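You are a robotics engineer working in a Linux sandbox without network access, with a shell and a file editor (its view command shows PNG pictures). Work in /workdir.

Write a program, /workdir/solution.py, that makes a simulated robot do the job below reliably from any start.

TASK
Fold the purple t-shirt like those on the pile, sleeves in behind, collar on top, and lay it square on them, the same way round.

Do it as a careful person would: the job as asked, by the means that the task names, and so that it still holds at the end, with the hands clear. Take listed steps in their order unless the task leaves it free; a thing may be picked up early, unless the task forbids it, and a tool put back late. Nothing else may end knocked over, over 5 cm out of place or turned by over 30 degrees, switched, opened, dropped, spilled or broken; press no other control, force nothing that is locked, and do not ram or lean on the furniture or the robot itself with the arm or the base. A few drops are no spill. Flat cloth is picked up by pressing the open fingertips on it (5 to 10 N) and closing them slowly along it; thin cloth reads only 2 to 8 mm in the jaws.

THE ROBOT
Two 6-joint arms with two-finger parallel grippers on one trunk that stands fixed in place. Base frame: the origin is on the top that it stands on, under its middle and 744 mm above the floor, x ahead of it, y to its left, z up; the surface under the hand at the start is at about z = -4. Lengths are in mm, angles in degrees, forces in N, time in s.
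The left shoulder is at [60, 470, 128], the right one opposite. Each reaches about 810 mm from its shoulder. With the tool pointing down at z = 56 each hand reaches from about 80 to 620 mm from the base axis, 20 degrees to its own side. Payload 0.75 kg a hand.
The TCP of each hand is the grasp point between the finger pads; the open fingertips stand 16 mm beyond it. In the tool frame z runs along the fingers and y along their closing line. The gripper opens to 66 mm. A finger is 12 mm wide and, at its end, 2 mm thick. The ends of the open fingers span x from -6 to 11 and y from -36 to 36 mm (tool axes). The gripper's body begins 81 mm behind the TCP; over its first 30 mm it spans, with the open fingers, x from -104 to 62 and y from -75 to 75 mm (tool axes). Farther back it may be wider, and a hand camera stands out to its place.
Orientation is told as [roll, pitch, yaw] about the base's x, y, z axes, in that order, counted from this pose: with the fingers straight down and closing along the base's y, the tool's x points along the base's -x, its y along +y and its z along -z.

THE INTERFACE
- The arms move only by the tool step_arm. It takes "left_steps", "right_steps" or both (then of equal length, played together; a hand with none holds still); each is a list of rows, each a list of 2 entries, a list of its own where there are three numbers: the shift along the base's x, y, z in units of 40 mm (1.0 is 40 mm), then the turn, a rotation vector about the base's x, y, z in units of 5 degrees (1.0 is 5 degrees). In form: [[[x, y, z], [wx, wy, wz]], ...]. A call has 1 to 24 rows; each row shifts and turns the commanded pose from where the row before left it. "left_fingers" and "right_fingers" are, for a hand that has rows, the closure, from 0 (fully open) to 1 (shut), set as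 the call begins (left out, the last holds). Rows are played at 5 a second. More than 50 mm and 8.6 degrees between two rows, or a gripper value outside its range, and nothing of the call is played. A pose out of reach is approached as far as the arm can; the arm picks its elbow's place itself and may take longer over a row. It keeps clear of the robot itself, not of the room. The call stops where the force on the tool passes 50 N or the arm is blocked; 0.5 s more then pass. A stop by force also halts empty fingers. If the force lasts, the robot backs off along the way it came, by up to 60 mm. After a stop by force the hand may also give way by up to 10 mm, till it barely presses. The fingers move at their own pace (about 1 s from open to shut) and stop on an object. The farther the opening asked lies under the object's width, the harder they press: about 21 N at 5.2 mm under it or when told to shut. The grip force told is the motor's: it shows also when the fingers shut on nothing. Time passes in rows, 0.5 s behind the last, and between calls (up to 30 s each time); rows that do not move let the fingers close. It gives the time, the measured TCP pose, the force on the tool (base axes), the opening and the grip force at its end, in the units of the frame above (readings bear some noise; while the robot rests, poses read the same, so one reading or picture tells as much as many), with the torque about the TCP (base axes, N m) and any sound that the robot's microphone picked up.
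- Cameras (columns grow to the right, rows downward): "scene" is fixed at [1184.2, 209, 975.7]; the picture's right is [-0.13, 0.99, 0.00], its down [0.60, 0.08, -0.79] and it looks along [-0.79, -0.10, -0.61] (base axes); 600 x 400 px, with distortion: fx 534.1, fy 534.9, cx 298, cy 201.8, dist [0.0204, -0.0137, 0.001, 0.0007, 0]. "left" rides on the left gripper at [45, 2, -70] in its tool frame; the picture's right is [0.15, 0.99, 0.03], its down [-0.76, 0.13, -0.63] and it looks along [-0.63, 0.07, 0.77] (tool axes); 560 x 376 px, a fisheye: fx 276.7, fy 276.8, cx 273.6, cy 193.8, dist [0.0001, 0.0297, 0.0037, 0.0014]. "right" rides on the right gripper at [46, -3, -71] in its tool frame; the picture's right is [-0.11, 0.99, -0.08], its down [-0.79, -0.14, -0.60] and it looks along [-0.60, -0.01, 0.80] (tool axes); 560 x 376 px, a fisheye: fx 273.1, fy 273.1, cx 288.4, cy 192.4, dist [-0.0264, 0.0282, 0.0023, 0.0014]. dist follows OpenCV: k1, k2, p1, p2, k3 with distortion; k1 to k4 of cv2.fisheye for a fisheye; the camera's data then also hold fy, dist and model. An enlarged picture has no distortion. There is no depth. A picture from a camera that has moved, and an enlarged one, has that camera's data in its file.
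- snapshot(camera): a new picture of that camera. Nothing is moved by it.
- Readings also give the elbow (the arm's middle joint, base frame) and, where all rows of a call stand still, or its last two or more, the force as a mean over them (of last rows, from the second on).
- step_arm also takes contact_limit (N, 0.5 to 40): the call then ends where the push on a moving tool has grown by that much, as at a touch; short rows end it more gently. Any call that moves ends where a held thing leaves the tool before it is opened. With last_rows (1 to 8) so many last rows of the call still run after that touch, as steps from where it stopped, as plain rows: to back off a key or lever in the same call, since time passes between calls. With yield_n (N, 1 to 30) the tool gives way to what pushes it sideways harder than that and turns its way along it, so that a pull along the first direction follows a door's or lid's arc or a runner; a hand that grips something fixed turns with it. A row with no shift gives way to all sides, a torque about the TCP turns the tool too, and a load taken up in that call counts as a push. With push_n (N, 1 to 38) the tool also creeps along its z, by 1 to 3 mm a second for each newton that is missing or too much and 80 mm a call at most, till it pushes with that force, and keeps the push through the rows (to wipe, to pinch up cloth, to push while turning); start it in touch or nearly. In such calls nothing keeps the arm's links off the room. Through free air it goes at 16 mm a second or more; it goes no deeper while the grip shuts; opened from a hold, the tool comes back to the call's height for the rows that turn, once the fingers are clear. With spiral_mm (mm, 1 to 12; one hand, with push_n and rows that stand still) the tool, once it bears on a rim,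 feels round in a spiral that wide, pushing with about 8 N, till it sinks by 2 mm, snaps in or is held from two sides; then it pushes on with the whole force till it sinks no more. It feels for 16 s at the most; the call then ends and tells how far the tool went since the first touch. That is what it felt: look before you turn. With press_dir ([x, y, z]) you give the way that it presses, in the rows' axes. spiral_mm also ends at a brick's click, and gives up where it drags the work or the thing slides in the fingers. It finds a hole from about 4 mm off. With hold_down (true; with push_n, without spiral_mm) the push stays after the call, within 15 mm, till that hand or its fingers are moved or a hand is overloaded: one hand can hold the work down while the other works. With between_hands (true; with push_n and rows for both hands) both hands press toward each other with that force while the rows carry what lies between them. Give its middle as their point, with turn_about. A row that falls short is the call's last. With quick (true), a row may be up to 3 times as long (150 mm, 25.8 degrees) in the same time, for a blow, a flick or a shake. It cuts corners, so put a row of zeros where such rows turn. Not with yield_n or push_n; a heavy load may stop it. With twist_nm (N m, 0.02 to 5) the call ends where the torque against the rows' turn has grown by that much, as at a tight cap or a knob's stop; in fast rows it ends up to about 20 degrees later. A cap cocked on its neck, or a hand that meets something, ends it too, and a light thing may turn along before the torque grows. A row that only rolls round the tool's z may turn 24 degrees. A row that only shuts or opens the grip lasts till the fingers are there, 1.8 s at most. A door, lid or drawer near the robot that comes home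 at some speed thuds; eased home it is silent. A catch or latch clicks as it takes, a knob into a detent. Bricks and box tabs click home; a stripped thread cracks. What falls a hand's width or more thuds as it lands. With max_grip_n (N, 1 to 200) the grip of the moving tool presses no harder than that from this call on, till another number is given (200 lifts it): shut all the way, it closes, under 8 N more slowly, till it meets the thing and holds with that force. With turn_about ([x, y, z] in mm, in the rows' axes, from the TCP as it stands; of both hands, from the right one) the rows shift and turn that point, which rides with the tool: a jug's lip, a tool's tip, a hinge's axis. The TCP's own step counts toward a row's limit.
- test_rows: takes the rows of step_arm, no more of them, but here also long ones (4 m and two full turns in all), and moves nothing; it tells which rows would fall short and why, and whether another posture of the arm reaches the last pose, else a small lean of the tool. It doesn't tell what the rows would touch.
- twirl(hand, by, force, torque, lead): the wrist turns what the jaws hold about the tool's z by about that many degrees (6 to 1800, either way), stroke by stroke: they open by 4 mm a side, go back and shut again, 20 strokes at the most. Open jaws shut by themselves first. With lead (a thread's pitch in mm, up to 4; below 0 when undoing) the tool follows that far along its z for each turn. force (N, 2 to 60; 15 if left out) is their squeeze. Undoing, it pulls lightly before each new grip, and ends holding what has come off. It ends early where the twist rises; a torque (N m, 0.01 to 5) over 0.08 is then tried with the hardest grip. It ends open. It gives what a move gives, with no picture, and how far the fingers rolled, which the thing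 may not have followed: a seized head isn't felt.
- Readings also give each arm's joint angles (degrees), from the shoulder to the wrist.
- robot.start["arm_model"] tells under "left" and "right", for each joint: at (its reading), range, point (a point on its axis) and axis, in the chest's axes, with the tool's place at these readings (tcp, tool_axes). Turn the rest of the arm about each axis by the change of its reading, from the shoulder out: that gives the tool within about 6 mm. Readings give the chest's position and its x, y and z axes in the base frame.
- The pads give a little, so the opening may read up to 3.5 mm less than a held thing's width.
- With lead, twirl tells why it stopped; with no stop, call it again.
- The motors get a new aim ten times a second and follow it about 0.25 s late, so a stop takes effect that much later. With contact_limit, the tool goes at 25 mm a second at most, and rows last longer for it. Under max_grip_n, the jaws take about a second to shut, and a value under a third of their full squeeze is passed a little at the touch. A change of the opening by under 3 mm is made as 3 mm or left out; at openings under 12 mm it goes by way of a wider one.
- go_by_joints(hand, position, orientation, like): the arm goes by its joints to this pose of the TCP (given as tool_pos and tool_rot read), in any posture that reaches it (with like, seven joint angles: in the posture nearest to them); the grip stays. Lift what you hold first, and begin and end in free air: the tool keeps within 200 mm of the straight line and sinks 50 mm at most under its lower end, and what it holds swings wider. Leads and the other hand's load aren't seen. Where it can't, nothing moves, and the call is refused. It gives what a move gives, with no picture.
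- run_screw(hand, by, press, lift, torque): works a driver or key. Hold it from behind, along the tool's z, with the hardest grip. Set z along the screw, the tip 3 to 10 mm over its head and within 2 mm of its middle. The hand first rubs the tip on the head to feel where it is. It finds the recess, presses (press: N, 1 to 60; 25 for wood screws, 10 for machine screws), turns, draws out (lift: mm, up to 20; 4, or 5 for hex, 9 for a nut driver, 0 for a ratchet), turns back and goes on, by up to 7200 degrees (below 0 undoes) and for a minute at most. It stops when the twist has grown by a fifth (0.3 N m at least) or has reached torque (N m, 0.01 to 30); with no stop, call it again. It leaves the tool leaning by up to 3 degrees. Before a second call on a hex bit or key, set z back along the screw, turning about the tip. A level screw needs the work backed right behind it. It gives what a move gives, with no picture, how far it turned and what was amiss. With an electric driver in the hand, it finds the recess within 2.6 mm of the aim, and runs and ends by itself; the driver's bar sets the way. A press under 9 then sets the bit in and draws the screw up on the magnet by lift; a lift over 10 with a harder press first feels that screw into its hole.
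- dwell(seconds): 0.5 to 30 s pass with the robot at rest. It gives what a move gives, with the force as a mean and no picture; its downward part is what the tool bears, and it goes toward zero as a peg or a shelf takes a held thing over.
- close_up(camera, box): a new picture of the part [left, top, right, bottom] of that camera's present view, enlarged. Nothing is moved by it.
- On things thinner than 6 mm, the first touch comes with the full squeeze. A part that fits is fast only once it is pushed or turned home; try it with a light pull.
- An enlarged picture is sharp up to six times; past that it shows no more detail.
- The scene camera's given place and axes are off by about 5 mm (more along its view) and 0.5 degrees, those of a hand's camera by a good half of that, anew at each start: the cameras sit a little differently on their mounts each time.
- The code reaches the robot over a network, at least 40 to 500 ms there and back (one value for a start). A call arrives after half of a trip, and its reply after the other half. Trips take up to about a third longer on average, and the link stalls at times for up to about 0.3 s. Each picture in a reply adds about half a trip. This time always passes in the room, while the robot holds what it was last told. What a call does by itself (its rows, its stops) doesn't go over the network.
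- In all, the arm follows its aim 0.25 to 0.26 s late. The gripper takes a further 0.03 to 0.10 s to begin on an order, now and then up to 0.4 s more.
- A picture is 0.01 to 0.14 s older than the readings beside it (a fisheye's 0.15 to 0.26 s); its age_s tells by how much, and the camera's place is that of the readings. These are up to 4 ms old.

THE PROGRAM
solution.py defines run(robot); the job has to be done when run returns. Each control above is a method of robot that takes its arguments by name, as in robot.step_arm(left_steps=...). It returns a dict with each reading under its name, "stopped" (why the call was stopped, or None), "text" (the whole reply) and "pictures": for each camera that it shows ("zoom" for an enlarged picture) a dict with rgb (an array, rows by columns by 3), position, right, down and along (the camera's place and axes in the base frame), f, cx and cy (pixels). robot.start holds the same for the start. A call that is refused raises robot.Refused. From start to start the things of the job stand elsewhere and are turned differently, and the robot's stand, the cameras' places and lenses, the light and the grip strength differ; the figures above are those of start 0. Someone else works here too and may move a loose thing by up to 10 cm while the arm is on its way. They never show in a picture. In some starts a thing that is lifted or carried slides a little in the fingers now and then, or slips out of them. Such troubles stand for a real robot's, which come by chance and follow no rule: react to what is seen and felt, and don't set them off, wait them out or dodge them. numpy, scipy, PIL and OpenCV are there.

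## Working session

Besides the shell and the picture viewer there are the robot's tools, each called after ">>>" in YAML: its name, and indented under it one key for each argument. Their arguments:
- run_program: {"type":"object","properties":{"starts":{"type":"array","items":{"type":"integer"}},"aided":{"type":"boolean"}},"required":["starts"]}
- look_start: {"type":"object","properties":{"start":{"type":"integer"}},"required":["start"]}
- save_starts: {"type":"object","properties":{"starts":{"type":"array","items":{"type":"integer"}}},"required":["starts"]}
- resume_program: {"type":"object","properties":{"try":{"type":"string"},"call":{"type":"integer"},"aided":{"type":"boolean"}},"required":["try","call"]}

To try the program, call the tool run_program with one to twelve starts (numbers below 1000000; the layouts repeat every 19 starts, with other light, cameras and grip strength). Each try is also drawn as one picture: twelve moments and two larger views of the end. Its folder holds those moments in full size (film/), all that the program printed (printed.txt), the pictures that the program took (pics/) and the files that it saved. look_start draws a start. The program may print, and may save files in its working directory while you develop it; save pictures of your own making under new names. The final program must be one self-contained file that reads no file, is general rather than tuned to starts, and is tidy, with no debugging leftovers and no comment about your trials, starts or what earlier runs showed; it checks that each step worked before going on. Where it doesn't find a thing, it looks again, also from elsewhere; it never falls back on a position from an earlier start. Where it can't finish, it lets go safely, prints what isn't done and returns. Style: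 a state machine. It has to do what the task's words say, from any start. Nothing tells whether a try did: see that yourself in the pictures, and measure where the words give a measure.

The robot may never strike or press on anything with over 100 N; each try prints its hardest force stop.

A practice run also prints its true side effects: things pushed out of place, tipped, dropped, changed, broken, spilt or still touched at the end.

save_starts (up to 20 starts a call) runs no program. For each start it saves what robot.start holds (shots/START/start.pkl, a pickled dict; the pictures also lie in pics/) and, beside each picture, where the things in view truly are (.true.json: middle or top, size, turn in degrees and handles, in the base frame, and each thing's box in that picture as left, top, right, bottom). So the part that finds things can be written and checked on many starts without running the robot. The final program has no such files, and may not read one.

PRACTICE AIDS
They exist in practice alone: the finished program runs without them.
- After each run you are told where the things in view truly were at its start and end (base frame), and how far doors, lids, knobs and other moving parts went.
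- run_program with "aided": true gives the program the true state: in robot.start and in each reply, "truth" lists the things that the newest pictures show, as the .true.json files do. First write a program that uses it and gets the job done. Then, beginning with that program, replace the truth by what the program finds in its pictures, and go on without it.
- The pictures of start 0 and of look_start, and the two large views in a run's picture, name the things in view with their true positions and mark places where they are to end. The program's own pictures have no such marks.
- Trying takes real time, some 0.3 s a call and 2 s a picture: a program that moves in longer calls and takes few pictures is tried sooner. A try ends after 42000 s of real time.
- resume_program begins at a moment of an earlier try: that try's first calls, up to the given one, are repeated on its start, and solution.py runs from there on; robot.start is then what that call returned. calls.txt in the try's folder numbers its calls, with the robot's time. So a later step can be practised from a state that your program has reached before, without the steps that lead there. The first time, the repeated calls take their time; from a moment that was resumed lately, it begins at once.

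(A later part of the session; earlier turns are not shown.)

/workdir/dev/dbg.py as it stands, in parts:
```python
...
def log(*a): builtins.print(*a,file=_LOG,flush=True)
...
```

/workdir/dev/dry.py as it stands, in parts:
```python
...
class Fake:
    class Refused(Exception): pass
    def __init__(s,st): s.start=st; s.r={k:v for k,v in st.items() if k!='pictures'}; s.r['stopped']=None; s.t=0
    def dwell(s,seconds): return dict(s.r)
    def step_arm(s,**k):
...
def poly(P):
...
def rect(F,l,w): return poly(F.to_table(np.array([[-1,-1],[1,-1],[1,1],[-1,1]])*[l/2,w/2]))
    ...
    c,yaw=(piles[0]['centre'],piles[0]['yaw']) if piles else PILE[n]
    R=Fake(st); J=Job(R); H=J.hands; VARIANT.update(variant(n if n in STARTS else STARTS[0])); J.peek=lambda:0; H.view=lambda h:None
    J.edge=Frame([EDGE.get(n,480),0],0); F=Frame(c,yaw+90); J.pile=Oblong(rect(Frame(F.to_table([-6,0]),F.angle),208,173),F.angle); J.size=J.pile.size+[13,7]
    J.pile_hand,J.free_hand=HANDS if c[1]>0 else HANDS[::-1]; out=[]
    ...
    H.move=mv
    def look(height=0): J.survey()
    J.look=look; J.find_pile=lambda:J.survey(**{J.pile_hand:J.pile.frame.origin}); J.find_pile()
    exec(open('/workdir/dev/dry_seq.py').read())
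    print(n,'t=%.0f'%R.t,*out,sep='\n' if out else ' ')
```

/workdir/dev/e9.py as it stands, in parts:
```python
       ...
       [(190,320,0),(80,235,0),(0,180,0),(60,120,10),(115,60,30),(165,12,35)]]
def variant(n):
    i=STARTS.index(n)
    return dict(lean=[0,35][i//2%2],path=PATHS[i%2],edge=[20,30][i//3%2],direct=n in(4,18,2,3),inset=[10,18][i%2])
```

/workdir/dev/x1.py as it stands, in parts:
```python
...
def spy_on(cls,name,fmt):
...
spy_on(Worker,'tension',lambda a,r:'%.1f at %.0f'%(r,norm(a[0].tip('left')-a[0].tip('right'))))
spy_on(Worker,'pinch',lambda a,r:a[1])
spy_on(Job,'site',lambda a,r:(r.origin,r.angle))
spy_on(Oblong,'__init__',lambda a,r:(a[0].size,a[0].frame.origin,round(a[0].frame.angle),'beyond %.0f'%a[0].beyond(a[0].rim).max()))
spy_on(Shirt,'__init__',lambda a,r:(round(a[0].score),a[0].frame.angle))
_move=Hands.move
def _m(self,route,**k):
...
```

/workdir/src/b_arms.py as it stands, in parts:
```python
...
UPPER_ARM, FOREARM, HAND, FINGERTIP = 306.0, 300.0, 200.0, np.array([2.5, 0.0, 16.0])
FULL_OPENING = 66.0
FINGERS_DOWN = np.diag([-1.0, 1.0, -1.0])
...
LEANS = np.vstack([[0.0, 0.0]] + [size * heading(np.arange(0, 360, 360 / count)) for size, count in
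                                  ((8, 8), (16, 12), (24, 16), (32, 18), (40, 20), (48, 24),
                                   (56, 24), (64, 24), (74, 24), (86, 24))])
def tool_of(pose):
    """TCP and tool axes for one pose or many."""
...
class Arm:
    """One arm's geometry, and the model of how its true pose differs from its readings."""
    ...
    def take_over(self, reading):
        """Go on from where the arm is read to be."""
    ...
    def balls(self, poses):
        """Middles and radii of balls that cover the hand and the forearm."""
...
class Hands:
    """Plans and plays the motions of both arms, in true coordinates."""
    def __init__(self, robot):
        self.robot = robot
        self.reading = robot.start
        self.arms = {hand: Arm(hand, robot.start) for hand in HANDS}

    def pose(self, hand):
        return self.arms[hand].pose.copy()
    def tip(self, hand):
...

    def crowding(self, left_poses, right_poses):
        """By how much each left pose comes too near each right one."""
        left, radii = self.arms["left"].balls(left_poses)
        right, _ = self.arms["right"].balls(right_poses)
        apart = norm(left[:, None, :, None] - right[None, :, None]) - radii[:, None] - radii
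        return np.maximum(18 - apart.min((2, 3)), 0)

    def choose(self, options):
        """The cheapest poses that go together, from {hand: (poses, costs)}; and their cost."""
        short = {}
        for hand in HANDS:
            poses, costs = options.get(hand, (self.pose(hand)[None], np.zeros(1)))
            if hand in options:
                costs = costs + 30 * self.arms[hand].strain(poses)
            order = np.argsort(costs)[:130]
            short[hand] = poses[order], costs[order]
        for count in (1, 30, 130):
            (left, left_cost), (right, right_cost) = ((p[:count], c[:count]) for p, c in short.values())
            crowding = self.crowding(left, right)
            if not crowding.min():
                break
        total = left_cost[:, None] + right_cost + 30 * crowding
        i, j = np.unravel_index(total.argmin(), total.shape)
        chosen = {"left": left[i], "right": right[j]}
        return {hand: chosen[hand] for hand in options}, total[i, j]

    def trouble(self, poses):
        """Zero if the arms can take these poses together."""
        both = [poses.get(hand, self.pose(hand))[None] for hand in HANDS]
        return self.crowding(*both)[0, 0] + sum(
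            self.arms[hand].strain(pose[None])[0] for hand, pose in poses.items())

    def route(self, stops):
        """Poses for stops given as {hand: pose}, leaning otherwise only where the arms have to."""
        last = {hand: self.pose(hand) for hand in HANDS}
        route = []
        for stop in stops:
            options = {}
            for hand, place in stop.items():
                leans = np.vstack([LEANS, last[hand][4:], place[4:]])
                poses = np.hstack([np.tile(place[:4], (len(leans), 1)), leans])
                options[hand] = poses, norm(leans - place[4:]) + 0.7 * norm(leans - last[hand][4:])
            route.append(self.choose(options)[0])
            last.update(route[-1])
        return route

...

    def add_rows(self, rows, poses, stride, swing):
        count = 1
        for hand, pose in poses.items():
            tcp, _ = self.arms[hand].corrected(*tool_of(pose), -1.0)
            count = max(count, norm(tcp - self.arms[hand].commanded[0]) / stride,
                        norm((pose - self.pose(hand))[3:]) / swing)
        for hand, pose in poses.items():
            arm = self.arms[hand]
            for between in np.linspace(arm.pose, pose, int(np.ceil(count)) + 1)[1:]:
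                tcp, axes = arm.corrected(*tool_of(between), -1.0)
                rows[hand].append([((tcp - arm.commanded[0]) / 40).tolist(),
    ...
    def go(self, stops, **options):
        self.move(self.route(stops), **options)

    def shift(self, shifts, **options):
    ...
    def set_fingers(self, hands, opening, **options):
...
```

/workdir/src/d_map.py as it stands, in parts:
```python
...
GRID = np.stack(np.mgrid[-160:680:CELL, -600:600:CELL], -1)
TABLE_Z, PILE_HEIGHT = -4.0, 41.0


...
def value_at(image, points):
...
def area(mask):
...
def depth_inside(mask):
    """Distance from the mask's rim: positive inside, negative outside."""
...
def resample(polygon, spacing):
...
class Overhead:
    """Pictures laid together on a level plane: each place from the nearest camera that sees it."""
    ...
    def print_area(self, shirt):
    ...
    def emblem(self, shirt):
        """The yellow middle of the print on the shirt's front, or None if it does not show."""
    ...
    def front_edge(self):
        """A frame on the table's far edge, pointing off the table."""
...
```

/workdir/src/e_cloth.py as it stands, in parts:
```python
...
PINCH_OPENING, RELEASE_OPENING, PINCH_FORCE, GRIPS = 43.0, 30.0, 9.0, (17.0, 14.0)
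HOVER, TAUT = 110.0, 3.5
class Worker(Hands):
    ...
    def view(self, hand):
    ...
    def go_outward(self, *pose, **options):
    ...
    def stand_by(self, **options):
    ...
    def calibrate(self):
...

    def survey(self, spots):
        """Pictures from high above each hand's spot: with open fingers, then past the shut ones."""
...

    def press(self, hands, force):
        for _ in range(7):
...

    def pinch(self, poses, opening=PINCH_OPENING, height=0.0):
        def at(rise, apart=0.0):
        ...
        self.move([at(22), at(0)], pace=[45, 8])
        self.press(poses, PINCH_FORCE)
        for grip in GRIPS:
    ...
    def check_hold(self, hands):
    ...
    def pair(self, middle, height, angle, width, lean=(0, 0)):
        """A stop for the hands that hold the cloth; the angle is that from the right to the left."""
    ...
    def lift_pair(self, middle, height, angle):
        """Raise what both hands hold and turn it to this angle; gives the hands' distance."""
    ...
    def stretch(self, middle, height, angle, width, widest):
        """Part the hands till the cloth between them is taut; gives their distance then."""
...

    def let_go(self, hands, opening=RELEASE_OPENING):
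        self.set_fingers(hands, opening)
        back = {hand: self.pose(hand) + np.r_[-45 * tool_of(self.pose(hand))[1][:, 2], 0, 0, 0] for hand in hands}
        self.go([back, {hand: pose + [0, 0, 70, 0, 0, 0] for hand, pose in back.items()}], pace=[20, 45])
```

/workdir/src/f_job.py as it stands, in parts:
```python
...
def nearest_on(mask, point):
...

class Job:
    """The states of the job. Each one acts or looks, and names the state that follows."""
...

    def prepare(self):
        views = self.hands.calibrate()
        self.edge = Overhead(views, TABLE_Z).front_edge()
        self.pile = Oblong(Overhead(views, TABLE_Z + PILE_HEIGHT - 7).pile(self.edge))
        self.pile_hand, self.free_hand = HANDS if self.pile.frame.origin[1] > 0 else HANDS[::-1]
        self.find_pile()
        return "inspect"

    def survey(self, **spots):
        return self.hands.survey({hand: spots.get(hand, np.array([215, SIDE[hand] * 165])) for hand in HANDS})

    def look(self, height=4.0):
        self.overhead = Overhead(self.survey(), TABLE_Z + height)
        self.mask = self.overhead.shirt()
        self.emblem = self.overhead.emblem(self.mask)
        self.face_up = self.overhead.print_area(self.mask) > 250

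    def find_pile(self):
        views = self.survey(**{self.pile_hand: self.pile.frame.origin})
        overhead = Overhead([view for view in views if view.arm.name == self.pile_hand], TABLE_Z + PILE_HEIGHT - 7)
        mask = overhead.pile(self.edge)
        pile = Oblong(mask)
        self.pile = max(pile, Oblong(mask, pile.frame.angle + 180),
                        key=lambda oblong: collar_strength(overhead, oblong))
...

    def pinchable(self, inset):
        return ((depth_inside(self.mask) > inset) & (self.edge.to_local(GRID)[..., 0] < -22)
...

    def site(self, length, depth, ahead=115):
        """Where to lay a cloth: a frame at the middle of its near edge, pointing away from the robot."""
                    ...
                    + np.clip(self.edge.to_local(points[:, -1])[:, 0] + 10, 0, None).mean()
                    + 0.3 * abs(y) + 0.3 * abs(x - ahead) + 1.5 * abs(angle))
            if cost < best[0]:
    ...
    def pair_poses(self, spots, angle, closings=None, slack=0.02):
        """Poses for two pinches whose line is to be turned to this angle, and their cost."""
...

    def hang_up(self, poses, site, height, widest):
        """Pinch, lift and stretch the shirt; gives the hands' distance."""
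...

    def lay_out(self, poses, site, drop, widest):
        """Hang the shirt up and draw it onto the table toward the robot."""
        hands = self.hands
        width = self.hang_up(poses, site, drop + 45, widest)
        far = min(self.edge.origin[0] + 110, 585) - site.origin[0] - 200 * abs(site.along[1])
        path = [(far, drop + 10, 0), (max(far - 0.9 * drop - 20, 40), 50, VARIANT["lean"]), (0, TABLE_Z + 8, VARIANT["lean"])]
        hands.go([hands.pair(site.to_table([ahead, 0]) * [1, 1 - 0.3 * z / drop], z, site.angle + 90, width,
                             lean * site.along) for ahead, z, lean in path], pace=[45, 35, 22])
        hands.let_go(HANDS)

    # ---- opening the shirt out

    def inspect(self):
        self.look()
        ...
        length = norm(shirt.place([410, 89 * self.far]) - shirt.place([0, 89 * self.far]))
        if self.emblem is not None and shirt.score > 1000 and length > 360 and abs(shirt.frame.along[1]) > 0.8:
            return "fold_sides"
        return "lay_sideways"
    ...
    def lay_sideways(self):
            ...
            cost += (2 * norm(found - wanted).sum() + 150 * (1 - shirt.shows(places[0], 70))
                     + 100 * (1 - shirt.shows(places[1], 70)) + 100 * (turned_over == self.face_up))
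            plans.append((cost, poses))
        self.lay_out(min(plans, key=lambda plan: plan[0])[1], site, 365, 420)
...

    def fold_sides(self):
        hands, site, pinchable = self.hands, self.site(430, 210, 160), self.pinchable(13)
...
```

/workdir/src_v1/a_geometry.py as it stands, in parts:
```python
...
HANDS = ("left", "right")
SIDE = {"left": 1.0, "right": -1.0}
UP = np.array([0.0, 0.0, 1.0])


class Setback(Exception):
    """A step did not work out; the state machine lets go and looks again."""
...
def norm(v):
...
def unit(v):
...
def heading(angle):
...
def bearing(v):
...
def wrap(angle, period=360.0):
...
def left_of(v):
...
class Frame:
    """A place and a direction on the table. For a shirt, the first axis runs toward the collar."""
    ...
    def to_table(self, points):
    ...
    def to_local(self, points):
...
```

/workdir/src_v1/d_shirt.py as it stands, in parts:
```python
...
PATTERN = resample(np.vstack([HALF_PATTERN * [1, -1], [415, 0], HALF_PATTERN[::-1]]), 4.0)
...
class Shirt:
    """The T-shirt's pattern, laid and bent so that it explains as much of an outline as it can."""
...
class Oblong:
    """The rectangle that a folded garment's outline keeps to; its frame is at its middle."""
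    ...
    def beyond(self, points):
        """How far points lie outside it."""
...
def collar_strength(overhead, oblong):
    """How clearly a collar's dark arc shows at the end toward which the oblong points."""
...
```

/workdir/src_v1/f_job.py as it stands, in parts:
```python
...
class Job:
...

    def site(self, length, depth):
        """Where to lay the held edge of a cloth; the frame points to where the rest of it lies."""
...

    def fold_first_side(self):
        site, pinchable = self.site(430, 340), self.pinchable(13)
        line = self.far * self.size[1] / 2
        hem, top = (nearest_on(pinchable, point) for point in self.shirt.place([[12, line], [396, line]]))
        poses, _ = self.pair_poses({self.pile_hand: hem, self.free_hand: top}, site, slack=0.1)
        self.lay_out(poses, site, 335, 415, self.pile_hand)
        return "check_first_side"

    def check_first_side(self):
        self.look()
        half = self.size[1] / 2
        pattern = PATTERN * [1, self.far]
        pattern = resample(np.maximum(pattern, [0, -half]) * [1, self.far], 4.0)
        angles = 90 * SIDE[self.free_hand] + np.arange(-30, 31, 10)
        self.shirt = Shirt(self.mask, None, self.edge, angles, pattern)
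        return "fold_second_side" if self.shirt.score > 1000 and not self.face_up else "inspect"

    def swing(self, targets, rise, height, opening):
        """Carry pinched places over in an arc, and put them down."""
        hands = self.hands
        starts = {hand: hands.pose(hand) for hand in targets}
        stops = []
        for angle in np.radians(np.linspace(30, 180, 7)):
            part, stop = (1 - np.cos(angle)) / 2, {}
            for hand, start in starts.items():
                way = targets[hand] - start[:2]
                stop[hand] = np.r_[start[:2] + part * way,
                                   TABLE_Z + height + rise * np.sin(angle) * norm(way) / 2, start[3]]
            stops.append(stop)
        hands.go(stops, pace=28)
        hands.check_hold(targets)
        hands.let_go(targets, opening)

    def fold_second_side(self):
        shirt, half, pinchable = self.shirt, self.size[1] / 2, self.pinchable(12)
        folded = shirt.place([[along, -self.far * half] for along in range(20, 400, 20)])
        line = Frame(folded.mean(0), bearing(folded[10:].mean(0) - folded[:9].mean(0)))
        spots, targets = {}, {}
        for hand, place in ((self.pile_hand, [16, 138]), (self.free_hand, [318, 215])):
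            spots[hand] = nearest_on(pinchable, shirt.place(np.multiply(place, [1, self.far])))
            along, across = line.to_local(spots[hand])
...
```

```bash
cd /workdir; rm -rf src_v2; cp -r src src_v2
python - <<'E'
import re
p='src/b_arms.py'; s=open(p).read()
s=s.replace('''        self.arms = {hand: Arm(hand, robot.start) for hand in HANDS}
''','''        self.arms = {hand: Arm(hand, robot.start) for hand in HANDS}
        self.pile = None
''')
s=s.replace('''    def crowding(self, left_poses''','''    def strain(self, hand, poses):
        """The arm's strain, and how far the hand would reach into the pile."""
        strain = self.arms[hand].strain(poses)
        if self.pile:
            middles, radii = self.arms[hand].balls(poses)
            apart = np.hypot((self.pile.beyond(middles[..., :2]) - 20).clip(0),
                             (middles[..., 2] - PILE_TOP).clip(0))
            strain += (radii + 4 - apart)[:, 4:].max(-1).clip(0)
        return strain

    def crowding(self, left_poses''')
s=s.replace("costs = costs + 30 * self.arms[hand].strain(poses)","costs = costs + 30 * self.strain(hand, poses)")
s=s.replace("self.arms[hand].strain(pose[None])[0] for hand","self.strain(hand, pose[None])[0] for hand")
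a=s.index("    def route(self"); b=s.index("    def add_rows")
s=s[:a]+'''    def route(self, stops, start=None):
        """Poses for stops given as {hand: pose}, leaning otherwise only where needed; and their cost."""
        last = dict(start or {hand: self.pose(hand) for hand in HANDS})
        route, total = [], 0.0
        for stop in stops:
            options = {}
            for hand, place in stop.items():
                leans = np.vstack([LEANS, last[hand][4:], place[4:]])
                poses = np.hstack([np.tile(place[:4], (len(leans), 1)), leans])
                options[hand] = poses, norm(leans - place[4:]) + 0.7 * norm(leans - last[hand][4:])
            poses, cost = self.choose(options)
            route.append(poses)
            last.update(poses)
            total += cost
        return route, total / len(stops)

    def move(self, route, pace=45.0, opening=None, rest=0, **options):
        """Go through poses at `pace` mm a row (one value, or one a leg), then stand for `rest` rows."""
        paces = np.broadcast_to(pace, len(route))
        quick = bool(paces.max() > 48)
        rows = {hand: [] for hand in route[0]}
        for poses, stride in zip(route, paces):
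            self.add_rows(rows, poses, stride, 18.0 if quick else 7.5)
        for hand in rows:
            rows[hand] += [[[0.0] * 3] * 2] * rest
            if opening is not None:
                options[hand + "_fingers"] = 1 - opening / FULL_OPENING
        if quick:
            options["quick"] = True
        for first in range(0, len(next(iter(rows.values()))), 24):
            steps = {hand + "_steps": rows[hand][first:first + 24] for hand in rows}
            self.reading = self.robot.step_arm(**steps, **options)
            stopped = self.reading["stopped"]
            short = [hand for hand in rows if stopped or hand + " hand out of reach" in self.reading["text"]]
            for hand in short:
                self.arms[hand].take_over(self.reading)
            if short:
                raise Setback(stopped or "a pose was out of reach")

'''+s[b:]
s=s.replace('''        self.move(self.route(stops), **options)
''','''        self.move(self.route(stops)[0], **options)

    def land(self, route, pace, last_pace):
        """Follow a route, making up on its last leg for how far the soft joints trail sideways."""
        self.move(route[:-1], pace=pace)
        lags = {hand: (self.pose(hand)[:2] - self.tip(hand)[:2]).clip(-15, 15) for hand in route[-1]}
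        self.move([{hand: pose + np.r_[lags[hand], 0, 0, 0, 0] for hand, pose in route[-1].items()}],
                  pace=last_pace)
''')
open(p,'w').write(s)

p='src/a_geometry.py'; s=open(p).read()
s=s.replace("UP = np.array([0.0, 0.0, 1.0])\n","UP = np.array([0.0, 0.0, 1.0])\nTABLE_Z, PILE_TOP = -4.0, 37.0\n"); open(p,'w').write(s)
p='src/d_map.py'; s=open(p).read()
s=s.replace("TABLE_Z, PILE_HEIGHT = -4.0, 41.0\n",""); open(p,'w').write(s)

p='src/e_cloth.py'; s=open(p).read()
a=s.index("    def survey(self"); b=s.index("    def press")
s=s[:a]+'''    def survey(self, x=215, y=165, turn=-160):
        """A picture from each hand, high above the table."""
        if min(self.pose(hand)[2] for hand in HANDS) < 500:
            self.go_outward(280, 250, 300, -80, 0)
        self.go_outward(x, y, 505, turn, 53, opening=FULL_OPENING, rest=1)
        return [self.view(hand) for hand in HANDS]

    def pinch_options(self, hand, spot, closing, turn=0.0, slack=0.02, lean=(0, 0), flips=(-180, 0, 180)):
        """Poses that pinch at a spot along about this bearing and leave the wrist room for `turn`."""
        outward = bearing(spot[:2] - self.arms[hand].shoulder[:2])
        yaw = outward - turn / 2 + wrap(closing - 90 - outward + turn / 2, 180)
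        flip, off, tilt = np.array(list(itertools.product(flips, range(-80, 81, 10), range(-56, 57, 4))), float).T
        yaws = yaw + flip + off
        poses = np.column_stack([np.tile(np.r_[spot, TABLE_Z][:3], (len(yaws), 1)), yaws,
                                 heading(yaws) * tilt[:, None]])
        costs = norm(poses[:, 4:] - lean) + slack * off ** 2 + 0.1 * abs(flip)
        costs += 3 * np.maximum(abs(yaws + turn - outward) - 140, 0)
        return poses, costs + 30 * self.strain(hand, poses + np.r_[0, 0, 60, 0, 0, 0])

    def plan_pinch(self, spots, closing, leans, later):
        """Poses for two pinches, each hand that way round in which the stops `later(poses)` go best."""
        plans = []
        for flips in itertools.product((-180, 0, 180), repeat=2):
            options = {hand: self.pinch_options(hand, spots[hand], closing, 0.0, 0.1, leans[hand], [flip])
                       for hand, flip in zip(HANDS, flips)}
            if not any(flips) or max(costs.min() for _, costs in options.values()) < 250:
                poses, cost = self.choose(options)
                plans.append((cost + 2 * self.route(later(poses), poses)[1], poses))
        return min(plans, key=lambda plan: plan[0])

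'''+s[b:]
a=s.index("    def pinch(self"); b=s.index("        self.press(poses")
s=s[:a]+'''    def pinch(self, poses, opening=PINCH_OPENING):
        def at(rise, apart=0.0):
            return {hand: pose + np.r_[0, SIDE[hand] * apart, rise, 0, 0, 0] for hand, pose in poses.items()}

        self.stand_by(opening=opening)
        self.go([at(HOVER + 80, 50.0 * (len(poses) - 1)), at(HOVER)], pace=80)
        self.land([at(32), at(0)], 45, 10)
'''+s[b:]
a=s.index("    def let_go")
s=s[:a]+'''    def let_go(self, hands, opening=RELEASE_OPENING):
        self.set_fingers(hands, opening)
        back = {hand: self.pose(hand) + np.r_[-45 * tool_of(self.pose(hand))[1][:, 2], 0, 0, 0] for hand in hands}
        self.go([back, {hand: pose + [0, 25 * SIDE[hand], 80, 0, 0, 0] for hand, pose in back.items()}], pace=[20, 45])


'''
open(p,'w').write(s)

p='src/f_job.py'; s=open(p).read()
a=s.index("    def prepare"); b=s.index("    def pinchable")
s=s[:a]+'''    def prepare(self):
        views = self.hands.calibrate()
        self.edge = Overhead(views, TABLE_Z).front_edge()
        overhead = Overhead(self.hands.survey(), PILE_TOP - 7)
        mask = overhead.pile(self.edge)
        pile = Oblong(mask)
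        self.pile = self.hands.pile = max(pile, Oblong(mask, pile.frame.angle + 180),
                                          key=lambda oblong: collar_strength(overhead, oblong))
        self.size = self.pile.size + [13, 5]
        self.pile_hand, self.free_hand = HANDS if self.pile.frame.origin[1] > 0 else HANDS[::-1]
        return "inspect"

    def look(self, height=4.0):
        views = self.hands.survey()
        self.overhead = Overhead(views, TABLE_Z + height)
        self.mask = self.overhead.shirt()
        self.emblem = self.overhead.emblem(self.mask)
        self.face_up = self.overhead.print_area(self.mask) > 250
        mask = Overhead(views, PILE_TOP - 7).pile(self.edge)
        if area(mask) > 0.93 * self.pile.size.prod():
            self.pile = self.hands.pile = Oblong(mask, self.pile.frame.angle)

'''+s[b:]
a=s.index("    def hang_up"); b=s.index("    # ---- opening")
s=s[:a]+'''    def lay_out(self, poses, site, drop, widest):
        """Pinch, lift and stretch the shirt, and draw it onto the table toward the robot."""
        hands, angle = self.hands, site.angle + 90
        hands.pinch(poses)
        station = np.array([320, site.origin[1] / 2])
        width = hands.stretch(station, drop + 45, angle, hands.lift_pair(station, drop + 45, angle), widest)
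        far = min(self.edge.origin[0] + 110, 585) - site.origin[0] - 200 * abs(site.along[1])
        path = [(far, drop + 10), (max(far - 0.9 * drop - 20, 40), 50), (0, TABLE_Z + 4)]
        hands.go([hands.pair(site.to_table([ahead, 0]) * [1, 1 - 0.3 * z / drop], z, angle, width)
                  for ahead, z in path], pace=[45, 35, 22])
        hands.let_go(HANDS)

'''+s[b:]
s=s.replace('''        if self.emblem is not None and shirt.score > 1000 and length > 360 and abs(shirt.frame.along[1]) > 0.8:
            return "fold_sides"''','''        toward = shirt.frame.along[1] * SIDE[self.pile_hand]
        if self.emblem is not None and shirt.score > 1000 and length > 360 and abs(toward) > 0.8 and toward * VARIANT["collar"] >= 0:
            return "fold_first_side"''')
s=s.replace('''100 * (turned_over == self.face_up))''','''100 * (turned_over == self.face_up)
                     - 200 * VARIANT["collar"] * SIDE[top_hand] * SIDE[self.pile_hand])''')
a=s.index("    def fold_sides")
s=s[:a]+'''    def fold_first_side(self):
        site, pinchable = self.site(430, 340), self.pinchable(13)
        half = self.size[1] / 2 + 8
        corner, inward = self.shirt.place([[12, 150 * self.far], [12, 60 * self.far]])
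        hem = corner + (152 - half) * unit(inward - corner)
        chest = self.emblem + self.far * half * left_of(unit(self.shirt.place([305, half * self.far]) - hem))
        top = last_inside(self.mask, hem, unit(chest - hem), 13)
        ends = sorted((nearest_on(pinchable, point) for point in (hem, top)), key=lambda end: -end[1])
        poses, _ = self.pair_poses(dict(zip(HANDS, ends)), site.angle + 90, slack=0.1)
        self.lay_out(poses, site, 335, 410)
        return "check_first_side"

    def check_first_side(self):
        self.look()
        pattern = resample(np.maximum(PATTERN * [1, self.far], [0, -self.size[1] / 2]) * [1, self.far], 4.0)
        self.shirt = Shirt(self.mask, None, self.edge, -90 * self.far + np.arange(-30, 31, 10), pattern)
        return "fold_second_side" if self.shirt.score > 900 and not self.face_up else "inspect"

    def fold_second_side(self):
        hands, shirt, pinchable = self.hands, self.shirt, self.pinchable(11)
        folded = shirt.place([[along, -self.far * self.size[1] / 2] for along in range(30, 390, 20)])
        folded = shirt.rim[cKDTree(shirt.rim).query(folded)[1]]
        line = Frame(folded.mean(0), bearing(folded[9:].mean(0) - folded[:9].mean(0)))
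        inward = -self.far * line.across
        spots, targets = {}, {}
        for hand, place, spare in zip(HANDS[::int(self.far)], ([16, 140], [305, 208]), VARIANT["spare"]):
            spots[hand] = nearest_on(pinchable, shirt.place(np.multiply(place, [1, self.far])))
            along, across = line.to_local(spots[hand])
            targets[hand] = line.to_table([along, self.far * (2 * self.size[1] + spare) - across])

        def later(poses):
            return arch(poses, spots, targets, (-0.7, -0.3, 0.1, 0.5, 0.8, 1.0), 12, -40 * inward)

        _, poses = hands.plan_pinch(spots, line.angle + VARIANT["close2"],
                                    dict.fromkeys(HANDS, 40 * inward * (not VARIANT["close2"])), later)
        hands.pinch(poses, 36)
        hands.land(hands.route(later(poses))[0], 25, 15)
        self.peek()
        hands.check_hold(HANDS)
        hands.let_go(HANDS)
        return "check_strip"

    def check_strip(self):
        self.look(8.0)
        self.strip = Oblong(self.mask, 90 * SIDE[self.pile_hand])
        return "halve"

    def corners(self, oblong, side_inset, end_inset):
        """Where to pinch the left and the right corner of the end toward which an oblong points."""
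        frame = oblong.frame
        middle = frame.to_table([oblong.size[0] / 2 - 55, 0])
        sides = [last_inside(self.mask, middle, way * frame.across, side_inset) for way in (1, -1)]
        return [last_inside(self.mask, side, frame.along, 0) - end_inset * frame.along for side in sides]

    def halve(self):
        hands, strip = self.hands, self.strip.frame
        by_collar = strip.along @ self.shirt.frame.along > 0
        ends = strip.to_local(self.strip.rim)[:, 0]
        corners = np.array(self.corners(self.strip, 18, 12))
        held = strip.to_local(corners)[:, 0].mean()
        lying = np.ptp(ends) - self.size[0] - 12 if by_collar else self.size[0]
        flap = held - ends.min() - lying - VARIANT["spare3"]
        pile_edge = strip.to_local(self.pile.rim)[:, 0].min()
        goal = max(min(pile_edge - self.size[0] - 35, strip.to_local([0, 0])[0] - 30), ends.min())
        goal += (self.size[0] - lying)
        height = flap + 30
        draw = goal - ends.min() - 0.55 * height - 10

        def drawn(poses):
            return [{hand: np.r_[pose[:2] + part * draw * strip.along, TABLE_Z + z, pose[3], 0, 0]
                     for hand, pose in poses.items()} for part, z in ((0.2, 0.5 * height), (1, height))]

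        def folded(poses, end):
            crease = end + lying * strip.along
            offsets = {hand: pose[:2] - corners.mean(0) for hand, pose in poses.items()}
            starts, targets = ({hand: crease + offset + way * flap * strip.along for hand, offset in offsets.items()}
                               for way in (1, -1))
            return arch(poses, starts, targets, (-0.1, 0.2, 0.5, 0.8, 1.0), 22, 40 * strip.along)

        _, poses = min((hands.plan_pinch(
            dict(zip(order, corners)), strip.angle + VARIANT["close3"],
            dict.fromkeys(HANDS, -40 * strip.along * bool(VARIANT["close3"])),
            lambda poses: drawn(poses) + folded(poses, strip.to_table([goal, 0])))
            for order in (HANDS, HANDS[::-1])), key=lambda plan: plan[0])
        hands.pinch(poses, 38)
        hands.go(drawn(poses), pace=25, rest=1)
        hands.check_hold(HANDS)
        self.peek()
        hands.land(hands.route(folded(poses, self.free_end(strip, goal)))[0], 25, 15)
        self.peek()
        hands.check_hold(HANDS)
        hands.let_go(HANDS)
        return "check_packet"

    def free_end(self, strip, expected):
        """The middle of the strip's lying end, seen from the hands that hold up its other end."""
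        mask = Overhead([self.hands.view(hand) for hand in HANDS], TABLE_Z + 8).shirt()
        local = strip.to_local(GRID[mask])
        local = local[abs(local[:, 1]) < 130]
        end = local[:, 0].min() if len(local) else np.inf
        if abs(end - expected) > 50:
            return strip.to_table([expected, 0])
        across = local[abs(local[:, 0] - end - 60) < 20, 1]
        return strip.to_table([end, np.clip((across.min() + across.max()) / 2, -10, 10)])

    def check_packet(self):
        self.look(14.0)
        self.packet = Oblong(self.mask, self.strip.frame.angle + 180)
        return "stack"

    def stack(self):
        hands, pile, packet = self.hands, self.pile.frame, self.packet.frame
        corners = np.array(self.corners(self.packet, 18, VARIANT["inset4"]))
        spots = dict(zip(HANDS, corners if self.face_up else corners[::-1]))
        way = np.sign(pile.along[0])
        if way < 0:
            spots = dict(zip(HANDS[::-1], spots.values()))
        turn = wrap(pile.angle - packet.angle + 180 * (not self.face_up))
        middle = corners.mean(0)
        drop = packet.to_local(middle)[0] + self.packet.size[0] / 2 - VARIANT["gather4"]
        last = Frame(pile.to_table([4 - self.packet.size[0] / 2 + drop, 0]), pile.angle)
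        high = PILE_TOP + drop + 35
        lifted = middle - 0.45 * drop * packet.along
        above = last.to_table([-drop - 10, 0])
        between = (lifted + above) / 2
        between[0] = max(between[0], 210)
        path = [(middle - 10 * packet.along, 70, 0, 0), (lifted, high, 0, 0),
                ((lifted + between) / 2, high, 0.25, 0), (between, high, 0.5, 0),
                ((between + above) / 2, high, 0.75, 0), (above, high, 1, 0),
                (above, PILE_TOP + drop + 5, 1, 0), (last.to_table([-0.5 * drop, 0]), PILE_TOP + 0.65 * drop, 1, 15),
                (last.to_table([-25, 0]), PILE_TOP + 50, 1, 30), (last.origin, PILE_TOP + 16, 1, 35)]

        def later(poses):
            return [hands.within_reach({
                hand: np.r_[Frame(place, part * turn).to_table(pose[:2] - middle), z, pose[3] + part * turn,
                            -lean * pile.along] for hand, pose in poses.items()}) for place, z, part, lean in path]

        leans = dict.fromkeys(HANDS, np.zeros(2))
        for _ in range(2):
            _, poses = hands.plan_pinch(spots, packet.angle + VARIANT["close4"], leans, later)
            route, _ = hands.route(later(poses), poses)
            leans = {hand: 0.7 * Frame([0, 0], -turn).to_table(pose[4:]) for hand, pose in route[-1].items()}
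        hands.pinch(poses, 46)
        hands.move(route[:6], pace=30, rest=1)
        hands.check_hold(HANDS)
        self.peek()
        hands.land(route[6:], 20, 15)
        self.peek()
        hands.let_go(HANDS)
        return "check_stack"

    def check_stack(self):
        self.look(PILE_TOP - TABLE_Z + 12)
        self.packet = Oblong(self.mask, self.pile.frame.angle)
        return "done"


'''
s=s.replace('''class Job:''','''def last_inside(mask, start, way, inset):
    """The farthest point on a ray that lies this far inside the mask."""
    ray = start + np.arange(0, 470)[:, None] * way
    inside = np.flatnonzero(value_at(depth_inside(mask), ray) > inset)
    if not len(inside):
        raise Setback("the shirt does not lie as expected")
    return ray[inside[-1]]


def arch(poses, starts, targets, parts, height, lean):
    """Stops that turn a flap over; parts run from -1 at the starts to 1 at the targets."""
    stops = []
    for part in parts:
        rise, share, stop = (1 - abs(part) ** 1.4) ** (1 / 1.4), (part + 1) / 2, {}
        for hand, pose in poses.items():
            way = targets[hand] - starts[hand]
            stop[hand] = np.r_[starts[hand] + share * way, TABLE_Z + height + rise * norm(way) / 2, pose[3],
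                               share * lean + (1 - share) * unit(lean) * (pose[4:] @ unit(lean))]
        stops.append(stop)
    return stops


class Job:''')
open(p,'w').write(s)

p='src/b_arms.py'; s=open(p).read()
s=s.replace('''    def route(self, stops''','''    def within_reach(self, stop):
        """The stop, shifted as a whole toward an arm for which it is too far."""
        for hand in list(stop):
            span = stop[hand][:3] - self.arms[hand].shoulder
            back = unit(span[:2]) * max(0, norm(span) - FARTHEST)
            stop = {each: pose - np.r_[back, 0, 0, 0, 0] for each, pose in stop.items()}
        return stop

    def route(self, stops''')
s=s.replace("FULL_OPENING = 66.0","FULL_OPENING, FARTHEST = 66.0, 790.0")
open(p,'w').write(s)
E
cat > dev/e10.py <<'E'
VARIANT={}
STARTS=[0,4,6,18,9,7,20,8,12,14,13,3]
LIMIT={'spread':2,'lay_sideways':3,'fold_first_side':2}; WALL=2600
def variant(n):
    i=STARTS.index(n) if n in STARTS else n
    c2=[0,90][i%2]; c3=[0,90][i//2%2]; c4=[0,0,90][i%3]
    return dict(collar=-1 if n in(4,14,9) else 0, close2=c2, spare=(25,45) if c2 else (15,30), close3=c3, spare3=15 if c3 else 32,
                close4=c4, inset4=34 if c4 else 22, gather4=0 if c4 else 20)
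E
python - <<'E'
p='/workdir/dev/dry.py'; s=open(p).read()
s=s.replace("s.r['stopped']=None;","s.r['stopped']=None; s.r['text']='';")
s=s.replace("variant(n if n in STARTS else STARTS[0])","variant(n)")
s=s.replace("J.size=J.pile.size+[13,7]","J.size=J.pile.size+[13,5]; H.pile=J.pile")
a=s.index("    def look"); b=s.index("    exec(open('/workdir/dev/dry_seq")
s=s[:a]+"    J.look=lambda height=0:H.survey(); J.look(); t0=time.process_time()\n"+s[b:]
s=s.replace("'t=%.0f'%R.t","'t=%.0f cpu %.0f'%(R.t,time.process_time()-t0)")
open(p,'w').write(s)
E
cat > dev/dry_seq.py <<'E'
import os
way=int(os.environ.get('WAY',1)); VARIANT['collar']=0
S=J.site(410,380)
F=Frame(S.to_table([138,-way*195]),S.angle+90*way); J.mask=poly(F.to_table(PATTERN)); J.emblem=F.to_table([305,0]); J.face_up=True
assert J.inspect()=='fold_first_side'
J.fold_first_side()
S=J.site(430,340); F=Frame(S.to_table([85,-way*203]),S.angle+90*way); J.mask=poly(F.to_table(PATTERN))&(S.to_local(GRID)[...,0]>-4); J.face_up=False
assert J.check_first_side()=='fold_second_side'
J.fold_second_side()
J.mask=rect(Frame(S.to_table([85,way*7]),S.angle+90),420,178); J.check_strip()
END=[0]
def fe(strip,e): END[0]=e; return strip.to_table([e,0])
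J.free_end=fe
show=lambda t:out.append('      %s '%t+' '.join(str(H.pose(h)) for h in HANDS)) if os.environ.get('V') else 0
_p,_l=H.pinch,H.let_go
H.pinch=lambda *a:(_p(*a),show('pinch')); H.let_go=lambda *a:(show('letgo'),_l(*a))
J.halve()
J.face_up=way==SIDE[J.pile_hand]
J.mask=rect(Frame(J.strip.frame.to_table([END[0]+111-35*J.face_up,0]),S.angle+90),222,178); J.check_packet(); J.stack(); J.look()
E
cd dev; (WAY=1 python dry.py e10 > /tmp/d1.txt 2>&1 &  WAY=-1 python dry.py e10 > /tmp/d2.txt 2>&1; wait); cut -c1-250 /tmp/d1.txt; echo =====; cut -c1-250 /tmp/d2.txt
```

```text
0 t=101 cpu 4
1 t=97 cpu 4
2
t=98 cpu 5
   land<halve [0, 0, 0, 0, 0, 0, 12, 0] {'left': array([ 95., -41.,  98., -95.,   0.,   8.]), 'right': array([236., -51.,  98.,  85.,   0.,  48.])}
   pinch<<lambda><stack [0, 0, 29, 0] {'left': array([  92.,  -69.,  106., -105.,    0.,    0.]), 'right': array([233., -80., 106.,  85.,  -9., -22.])}
   stack [2, 0, 27, 0, 0, 0, 0, 0, 0, 0, 0, 0] {'left': array([  99.,   16.,  261., -105.,   -6.,   -6.]), 'right': array([241.,   4., 261.,  85., -17.,  17.])}
3 t=98 cpu 5
4 t=98 cpu 4
5 t=97 cpu 5
6
t=99 cpu 5
   pinch<<lambda><stack [0, 0, 22, 0] {'left': array([273.,  21., 106., -85.,   0.,  16.]), 'right': array([131.,   9., 106.,  95.,   8., -14.])}
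   stack [0, 0, 17, 0, 0, 0, 0, 0, 0, 0, 0, 4] {'left': array([280., -64., 261., -85.,  -6., -32.]), 'right': array([139., -76., 261.,  95.,   0.,   0.])}
7
t=98 cpu 6
   pinch<<lambda><stack [0, 0, 17, 0] {'left': array([270.,  23., 106., -80.,  -8.,  14.]), 'right': array([127.,  22., 106.,  90.,  -0.,  -8.])}
   stack [0, 0, 12, 0, 0, 0, 0, 0, 0, 0, 0, 3] {'left': array([270., -62., 260., -80.,  -6., -32.]), 'right': array([127., -63., 260.,  90.,   6.,  -6.])}
8 t=97 cpu 5
9 t=99 cpu 4
10 t=100 cpu 5
11 t=97 cpu 4
12 t=99 cpu 4
13 t=100 cpu 4
14 t=97 cpu 5
15 t=98 cpu 5
16 t=100 cpu 4
17 t=97 cpu 5
18 t=100 cpu 5
=====
0 t=100 cpu 5
1 t=100 cpu 4
2 t=98 cpu 5
3 t=97 cpu 5
4
t=99 cpu 4
   pinch<<lambda><stack [0, 0, 10, 0] {'left': array([ 264., -155.,  106.,  -35.,   25.,  -21.]), 'right': array([ 127., -117.,  106.,  175.,   24.,   -2.])}
   let_go<<lambda><stack [7, 15, 24, 25] {'left': array([104., 318., 178.,  75.,   8.,   0.]), 'right': array([113.,  94., 163., 285.,  14.,  54.])}
5
t=100 cpu 4
   stack [0, 0, 0, 0, 0, 0, 0, 0, 9, 0, 0, 0] {'left': array([  82.,  -24.,  261., -174.,  -30.,  -11.]), 'right': array([  94., -166.,  261.,    6.,    0.,    0.])}
6 t=99 cpu 5
7
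t=98 cpu 5
   land<stack [3, 4, 12, 0, 0, 0] {'left': array([ 253., -276.,  160., -146.,   -0.,  -74.]), 'right': array([ 334., -394.,  160.,   34.,  -12.,   -8.])}
8 t=97 cpu 6
9 t=100 cpu 5
10 t=100 cpu 5
11 t=98 cpu 5
12 t=99 cpu 4
13 t=100 cpu 5
14 t=98 cpu 5
15 t=97 cpu 5
16
t=101 cpu 5
   land<halve [0, 0, 0, 0, 11, 0, 1, 0] {'left': array([271.,  67., 129.,  -0.,  -9.,  22.]), 'right': array([130.,  66., 129., 180., -12.,  38.])}
17
t=98 cpu 5
   land<halve [0, 0, 0, 0, 29, 0, 1, 0] {'left': array([253.,  32., 129.,  -5.,   0.,  16.]), 'right': array([111.,  41., 129., 175., -12.,  46.])}
18
t=98 cpu 6
   let_go<<lambda><stack [8, 8, 8, 9] {'left': array([158., 357., 176.,  34.,  16.,   0.]), 'right': array([102., 157., 171., 264.,   6.,  32.])}
```

```bash
cd /workdir; python - <<'E'
p='src/b_arms.py'; s=open(p).read()
a=s.index("    def choose"); b=s.index("    def trouble")
s=s[:a]+'''    def choose(self, options, last=None):
        """The cheapest poses that go together, from {hand: (poses, costs)}; and their cost.

        With the poses that come before them, the middle of the way from there counts too.
        """
        def on_the_way(hand, poses):
            return [poses, (poses + last[hand]) / 2] if last else [poses]

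        short = {}
        for hand in HANDS:
            poses, costs = options.get(hand, (self.pose(hand)[None], np.zeros(1)))
            if hand in options:
                costs = costs + 30 * sum(self.strain(hand, each) for each in on_the_way(hand, poses))
            order = np.argsort(costs)[:130]
            short[hand] = poses[order], costs[order]
        for count in (1, 30, 130):
            (left, left_cost), (right, right_cost) = ((p[:count], c[:count]) for p, c in short.values())
            crowding = sum(map(self.crowding, on_the_way("left", left), on_the_way("right", right)))
            if not crowding.min():
                break
        crossing = (left[:, 5:] - right[:, 5]).clip(0)
        total = left_cost[:, None] + right_cost + 30 * crowding + 0.5 * crossing
        i, j = np.unravel_index(total.argmin(), total.shape)
        chosen = {"left": left[i], "right": right[j]}
        return {hand: chosen[hand] for hand in options}, total[i, j]

'''+s[b:]
s=s.replace("poses, cost = self.choose(options)\n            route.append","poses, cost = self.choose(options, last)\n            route.append")
open(p,'w').write(s)
E
cd dev; (WAY=1 python dry.py e10 > /tmp/d1.txt 2>&1 &  WAY=-1 python dry.py e10 > /tmp/d2.txt 2>&1; wait); grep -v "^[0-9]* t=" /tmp/d1.txt | cut -c1-250 ; echo =====; grep -v "^[0-9]* t=" /tmp/d2.txt| cut -c1-250; V=1 python dry.py e10 0 7 8 14;  V=1 WAY=-1 python dry.py e10 4 14
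```

```text
2
t=100 cpu 7
   land<pinch<<lambda><stack [36, 0] {'left': array([  92.,  -69.,   28., -105.,    2.,    8.]), 'right': array([233., -80.,  28.,  75.,  -3., -12.])}
=====
4
t=99 cpu 6
   let_go<<lambda><stack [7, 15, 24, 25] {'left': array([104., 318., 178.,  75.,   8.,   0.]), 'right': array([113.,  94., 163., 285.,  14.,  54.])}
18
t=98 cpu 7
   land<stack [5, 9] {'left': array([170., 332.,  53.,  34.,  16.,   0.]), 'right': array([106., 205.,  53., 264.,  12.,  38.])}
0
t=101 cpu 6
      pinch [129. 156.  -4. -20.  41. -15.] [270. 157.  -4.  30.  31.  18.]
      letgo [130. -13.  18. -20.   9.  22.] [271. -12.  18.  30. -12.  46.]
      pinch [130. -23.  -4.  -0.   0.   0.] [273. -22.  -4.  -0. -32.   0.]
      letgo [208. 395.  53. -99.   6.   6.] [187. 254.  53. -99.   0.  48.]
7
t=98 cpu 7
      pinch [ 271. -132.   -4.  -20.   30.  -11.] [ 130. -133.   -4.  180.   24.   -0.]
      letgo [270.  -8.  18. -20.  -0. -40.] [129.  -9.  18. 180. -14.  -8.]
      pinch [270.  23.  -4. -80.  -3.  20.] [127.  22.  -4.  90.  -0.  -4.]
      letgo [ 331. -223.   53.   44.   -0.  -56.] [ 412. -342.   53.  214.   17.  -17.]
8
t=97 cpu 6
      pinch [ 124.   89.   -4. -100.   -4.  -24.] [264.  67.  -4.  80.   3.  16.]
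      letgo [  87. -122.   18. -100.   -6.   -6.] [ 228. -144.   18.   80.    7.   39.]
      pinch [  88. -117.   -4.   20.  -15.   -5.] [ 228. -141.   -4.  -10.  -28.    5.]
      letgo [ 37. 287.  53. -43.  34.  10.] [ 79. 152.  53. -73.   0.  24.]
14
t=98 cpu 6
      pinch [249. 153.  -4.  -5. -24.   2.] [107. 162.  -4. 135. -20.  20.]
      letgo [234. -17.  18.  -5. -22.   9.] [ 92.  -7.  18. 135. -17.  17.]
      pinch [ 91. -25.  -4. -35. -13.   9.] [232. -36.  -4.  -5. -28.   3.]
      letgo [ 215.  371.   53. -118.   30.   11.] [221. 229.  53. -88.   0.  40.]
4
t=99 cpu 6
      pinch [ 178.   73.   -4. -195.    0.    0.] [315.  35.  -4. -15.  -4.   1.]
      letgo [ 139.  -74.   18. -195.    0.    8.] [ 276. -112.   18.  -15.   10.   39.]
      pinch [ 264. -155.   -4.  -35.   26.  -18.] [ 127. -117.   -4.  175.   24.   -2.]
      letgo [110. 293.  53.  75.   8.   0.] [122. 152.  53. 285.  12.  46.]
   let_go<<lambda><stack [7, 15, 24, 25] {'left': array([104., 318., 178.,  75.,   8.,   0.]), 'right': array([113.,  94., 163., 285.,  14.,  54.])}
14
t=97 cpu 6
      pinch [247. 139.  -4.  -5. -24.   2.] [105. 148.  -4. 145. -23.  16.]
      letgo [236.  11.  18.  -5. -17.  17.] [ 94.  21.  18. 145. -17.  17.]
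      pinch [232. -28.  -4.   5. -32.  -3.] [ 91. -17.  -4.  25. -15.  -7.]
      letgo [215. 371.  53. 102.  16.   0.] [222. 229.  53. 122.  24.  42.]
```

```bash
cd /workdir; python - <<'E'
p='src/e_cloth.py'; s=open(p).read()
s=s.replace('''                plans.append((cost + 2 * self.route(later(poses), poses)[1], poses))''','''                stops = later(poses)
                stops.append({hand: stop + [0, 0, HOVER, 0, 0, 0] for hand, stop in stops[-1].items()})
                plans.append((cost + 1.5 * self.route(stops, poses)[1], poses))''')
s=s.replace('''        self.go([at(HOVER + 80, 50.0 * (len(poses) - 1)), at(HOVER)], pace=80)
        self.land([at(32), at(0)], 45, 10)''','''        apart = 70.0 * (len(poses) - 1)
        way_out, _ = self.route([at(HOVER), at(HOVER + 30, apart / 2), at(HOVER + 80, apart)], poses)
        self.move(way_out[::-1], pace=80)
        self.land([at(32), at(0)], 45, 10)''')
open(p,'w').write(s)
p='src/b_arms.py'; s=open(p).read()
s=s.replace("last = dict(start or {hand: self.pose(hand) for hand in HANDS})","last = {hand: self.pose(hand) for hand in HANDS}\n        last.update(start or {})")
open(p,'w').write(s)
p='src/f_job.py'; s=open(p).read()
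s=s.replace("def site(self, length, depth, ahead=115):","def site(self, length, depth):")
s=s.replace("+ 0.3 * abs(y) + 0.3 * abs(x - ahead) + 1.5 * abs(angle))","+ 0.3 * abs(y + 80 * SIDE[self.pile_hand]) + 0.3 * abs(x - 115) + 2.5 * abs(angle))")
open(p,'w').write(s)
p='dev/x1.py'; s=open(p).read()
s=s.replace("_move=Hands.move","""spy_on(Job,'free_end',lambda a,r:(a[2],a[1].to_local(r)))
_land=Hands.land
def _l(self,route,*a):
    _land(self,route,*a); log('   landed',{h:(p,self.tip(h)-p[:3]) for h,p in route[-1].items()})
Hands.land=_l
_move=Hands.move""").replace("spy_on(Worker,'pinch',lambda a,r:a[1])\n","")
open(p,'w').write(s)
E
cd dev; (WAY=1 python dry.py e10 > /tmp/d1.txt 2>&1 &  WAY=-1 python dry.py e10 > /tmp/d2.txt 2>&1; wait); grep -v "^[0-9]* t=" /tmp/d1.txt | cut -c1-250 ; echo =====; grep -v "^[0-9]* t=" /tmp/d2.txt| cut -c1-250; V=1 python dry.py e10 0 14; cd ..; cat src/*.py dev/dbg.py dev/x1.py dev/e10.py > solution.py; python -m pyflakes solution.py 2>&1 | head; grep -n PILE_HEIGHT solution.py
```

```text
=====
4
t=98 cpu 6
   let_go<<lambda><stack [7, 15, 24, 25] {'left': array([104., 318., 178.,  75.,   8.,   0.]), 'right': array([113.,  94., 163., 285.,  14.,  54.])}
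18
t=98 cpu 7
   land<stack [5, 9] {'left': array([170., 332.,  53.,  34.,  16.,   0.]), 'right': array([106., 205.,  53., 264.,  12.,  38.])}
0
t=102 cpu 6
      pinch [ 129.  124.   -4. -180.   20.   -0.] [270. 125.  -4.  20.  26.  10.]
      letgo [ 130.  -13.   18. -180.    0.   24.] [271. -12.  18.  20.   0.  40.]
      pinch [130. -23.  -4.  -0.   0.   0.] [273. -22.  -4.  -0. -32.   0.]
      letgo [208. 395.  53. -99.   6.   6.] [187. 254.  53. -99.   0.  48.]
14
t=99 cpu 6
      pinch [242. 125.  -4.  -0. -20.   0.] [ 97. 124.  -4. 160. -26.  10.]
      letgo [243. -10.  18.  -0. -22.   9.] [ 98. -11.  18. 160. -25.  21.]
      pinch [100. -25.  -4. -20. -11.   4.] [243. -24.  -4.  -0. -36.   0.]
      letgo [ 215.  371.   53. -108.   30.   11.] [222. 228.  53. -88.   0.  40.]
python3.13: No module named pyflakes
```

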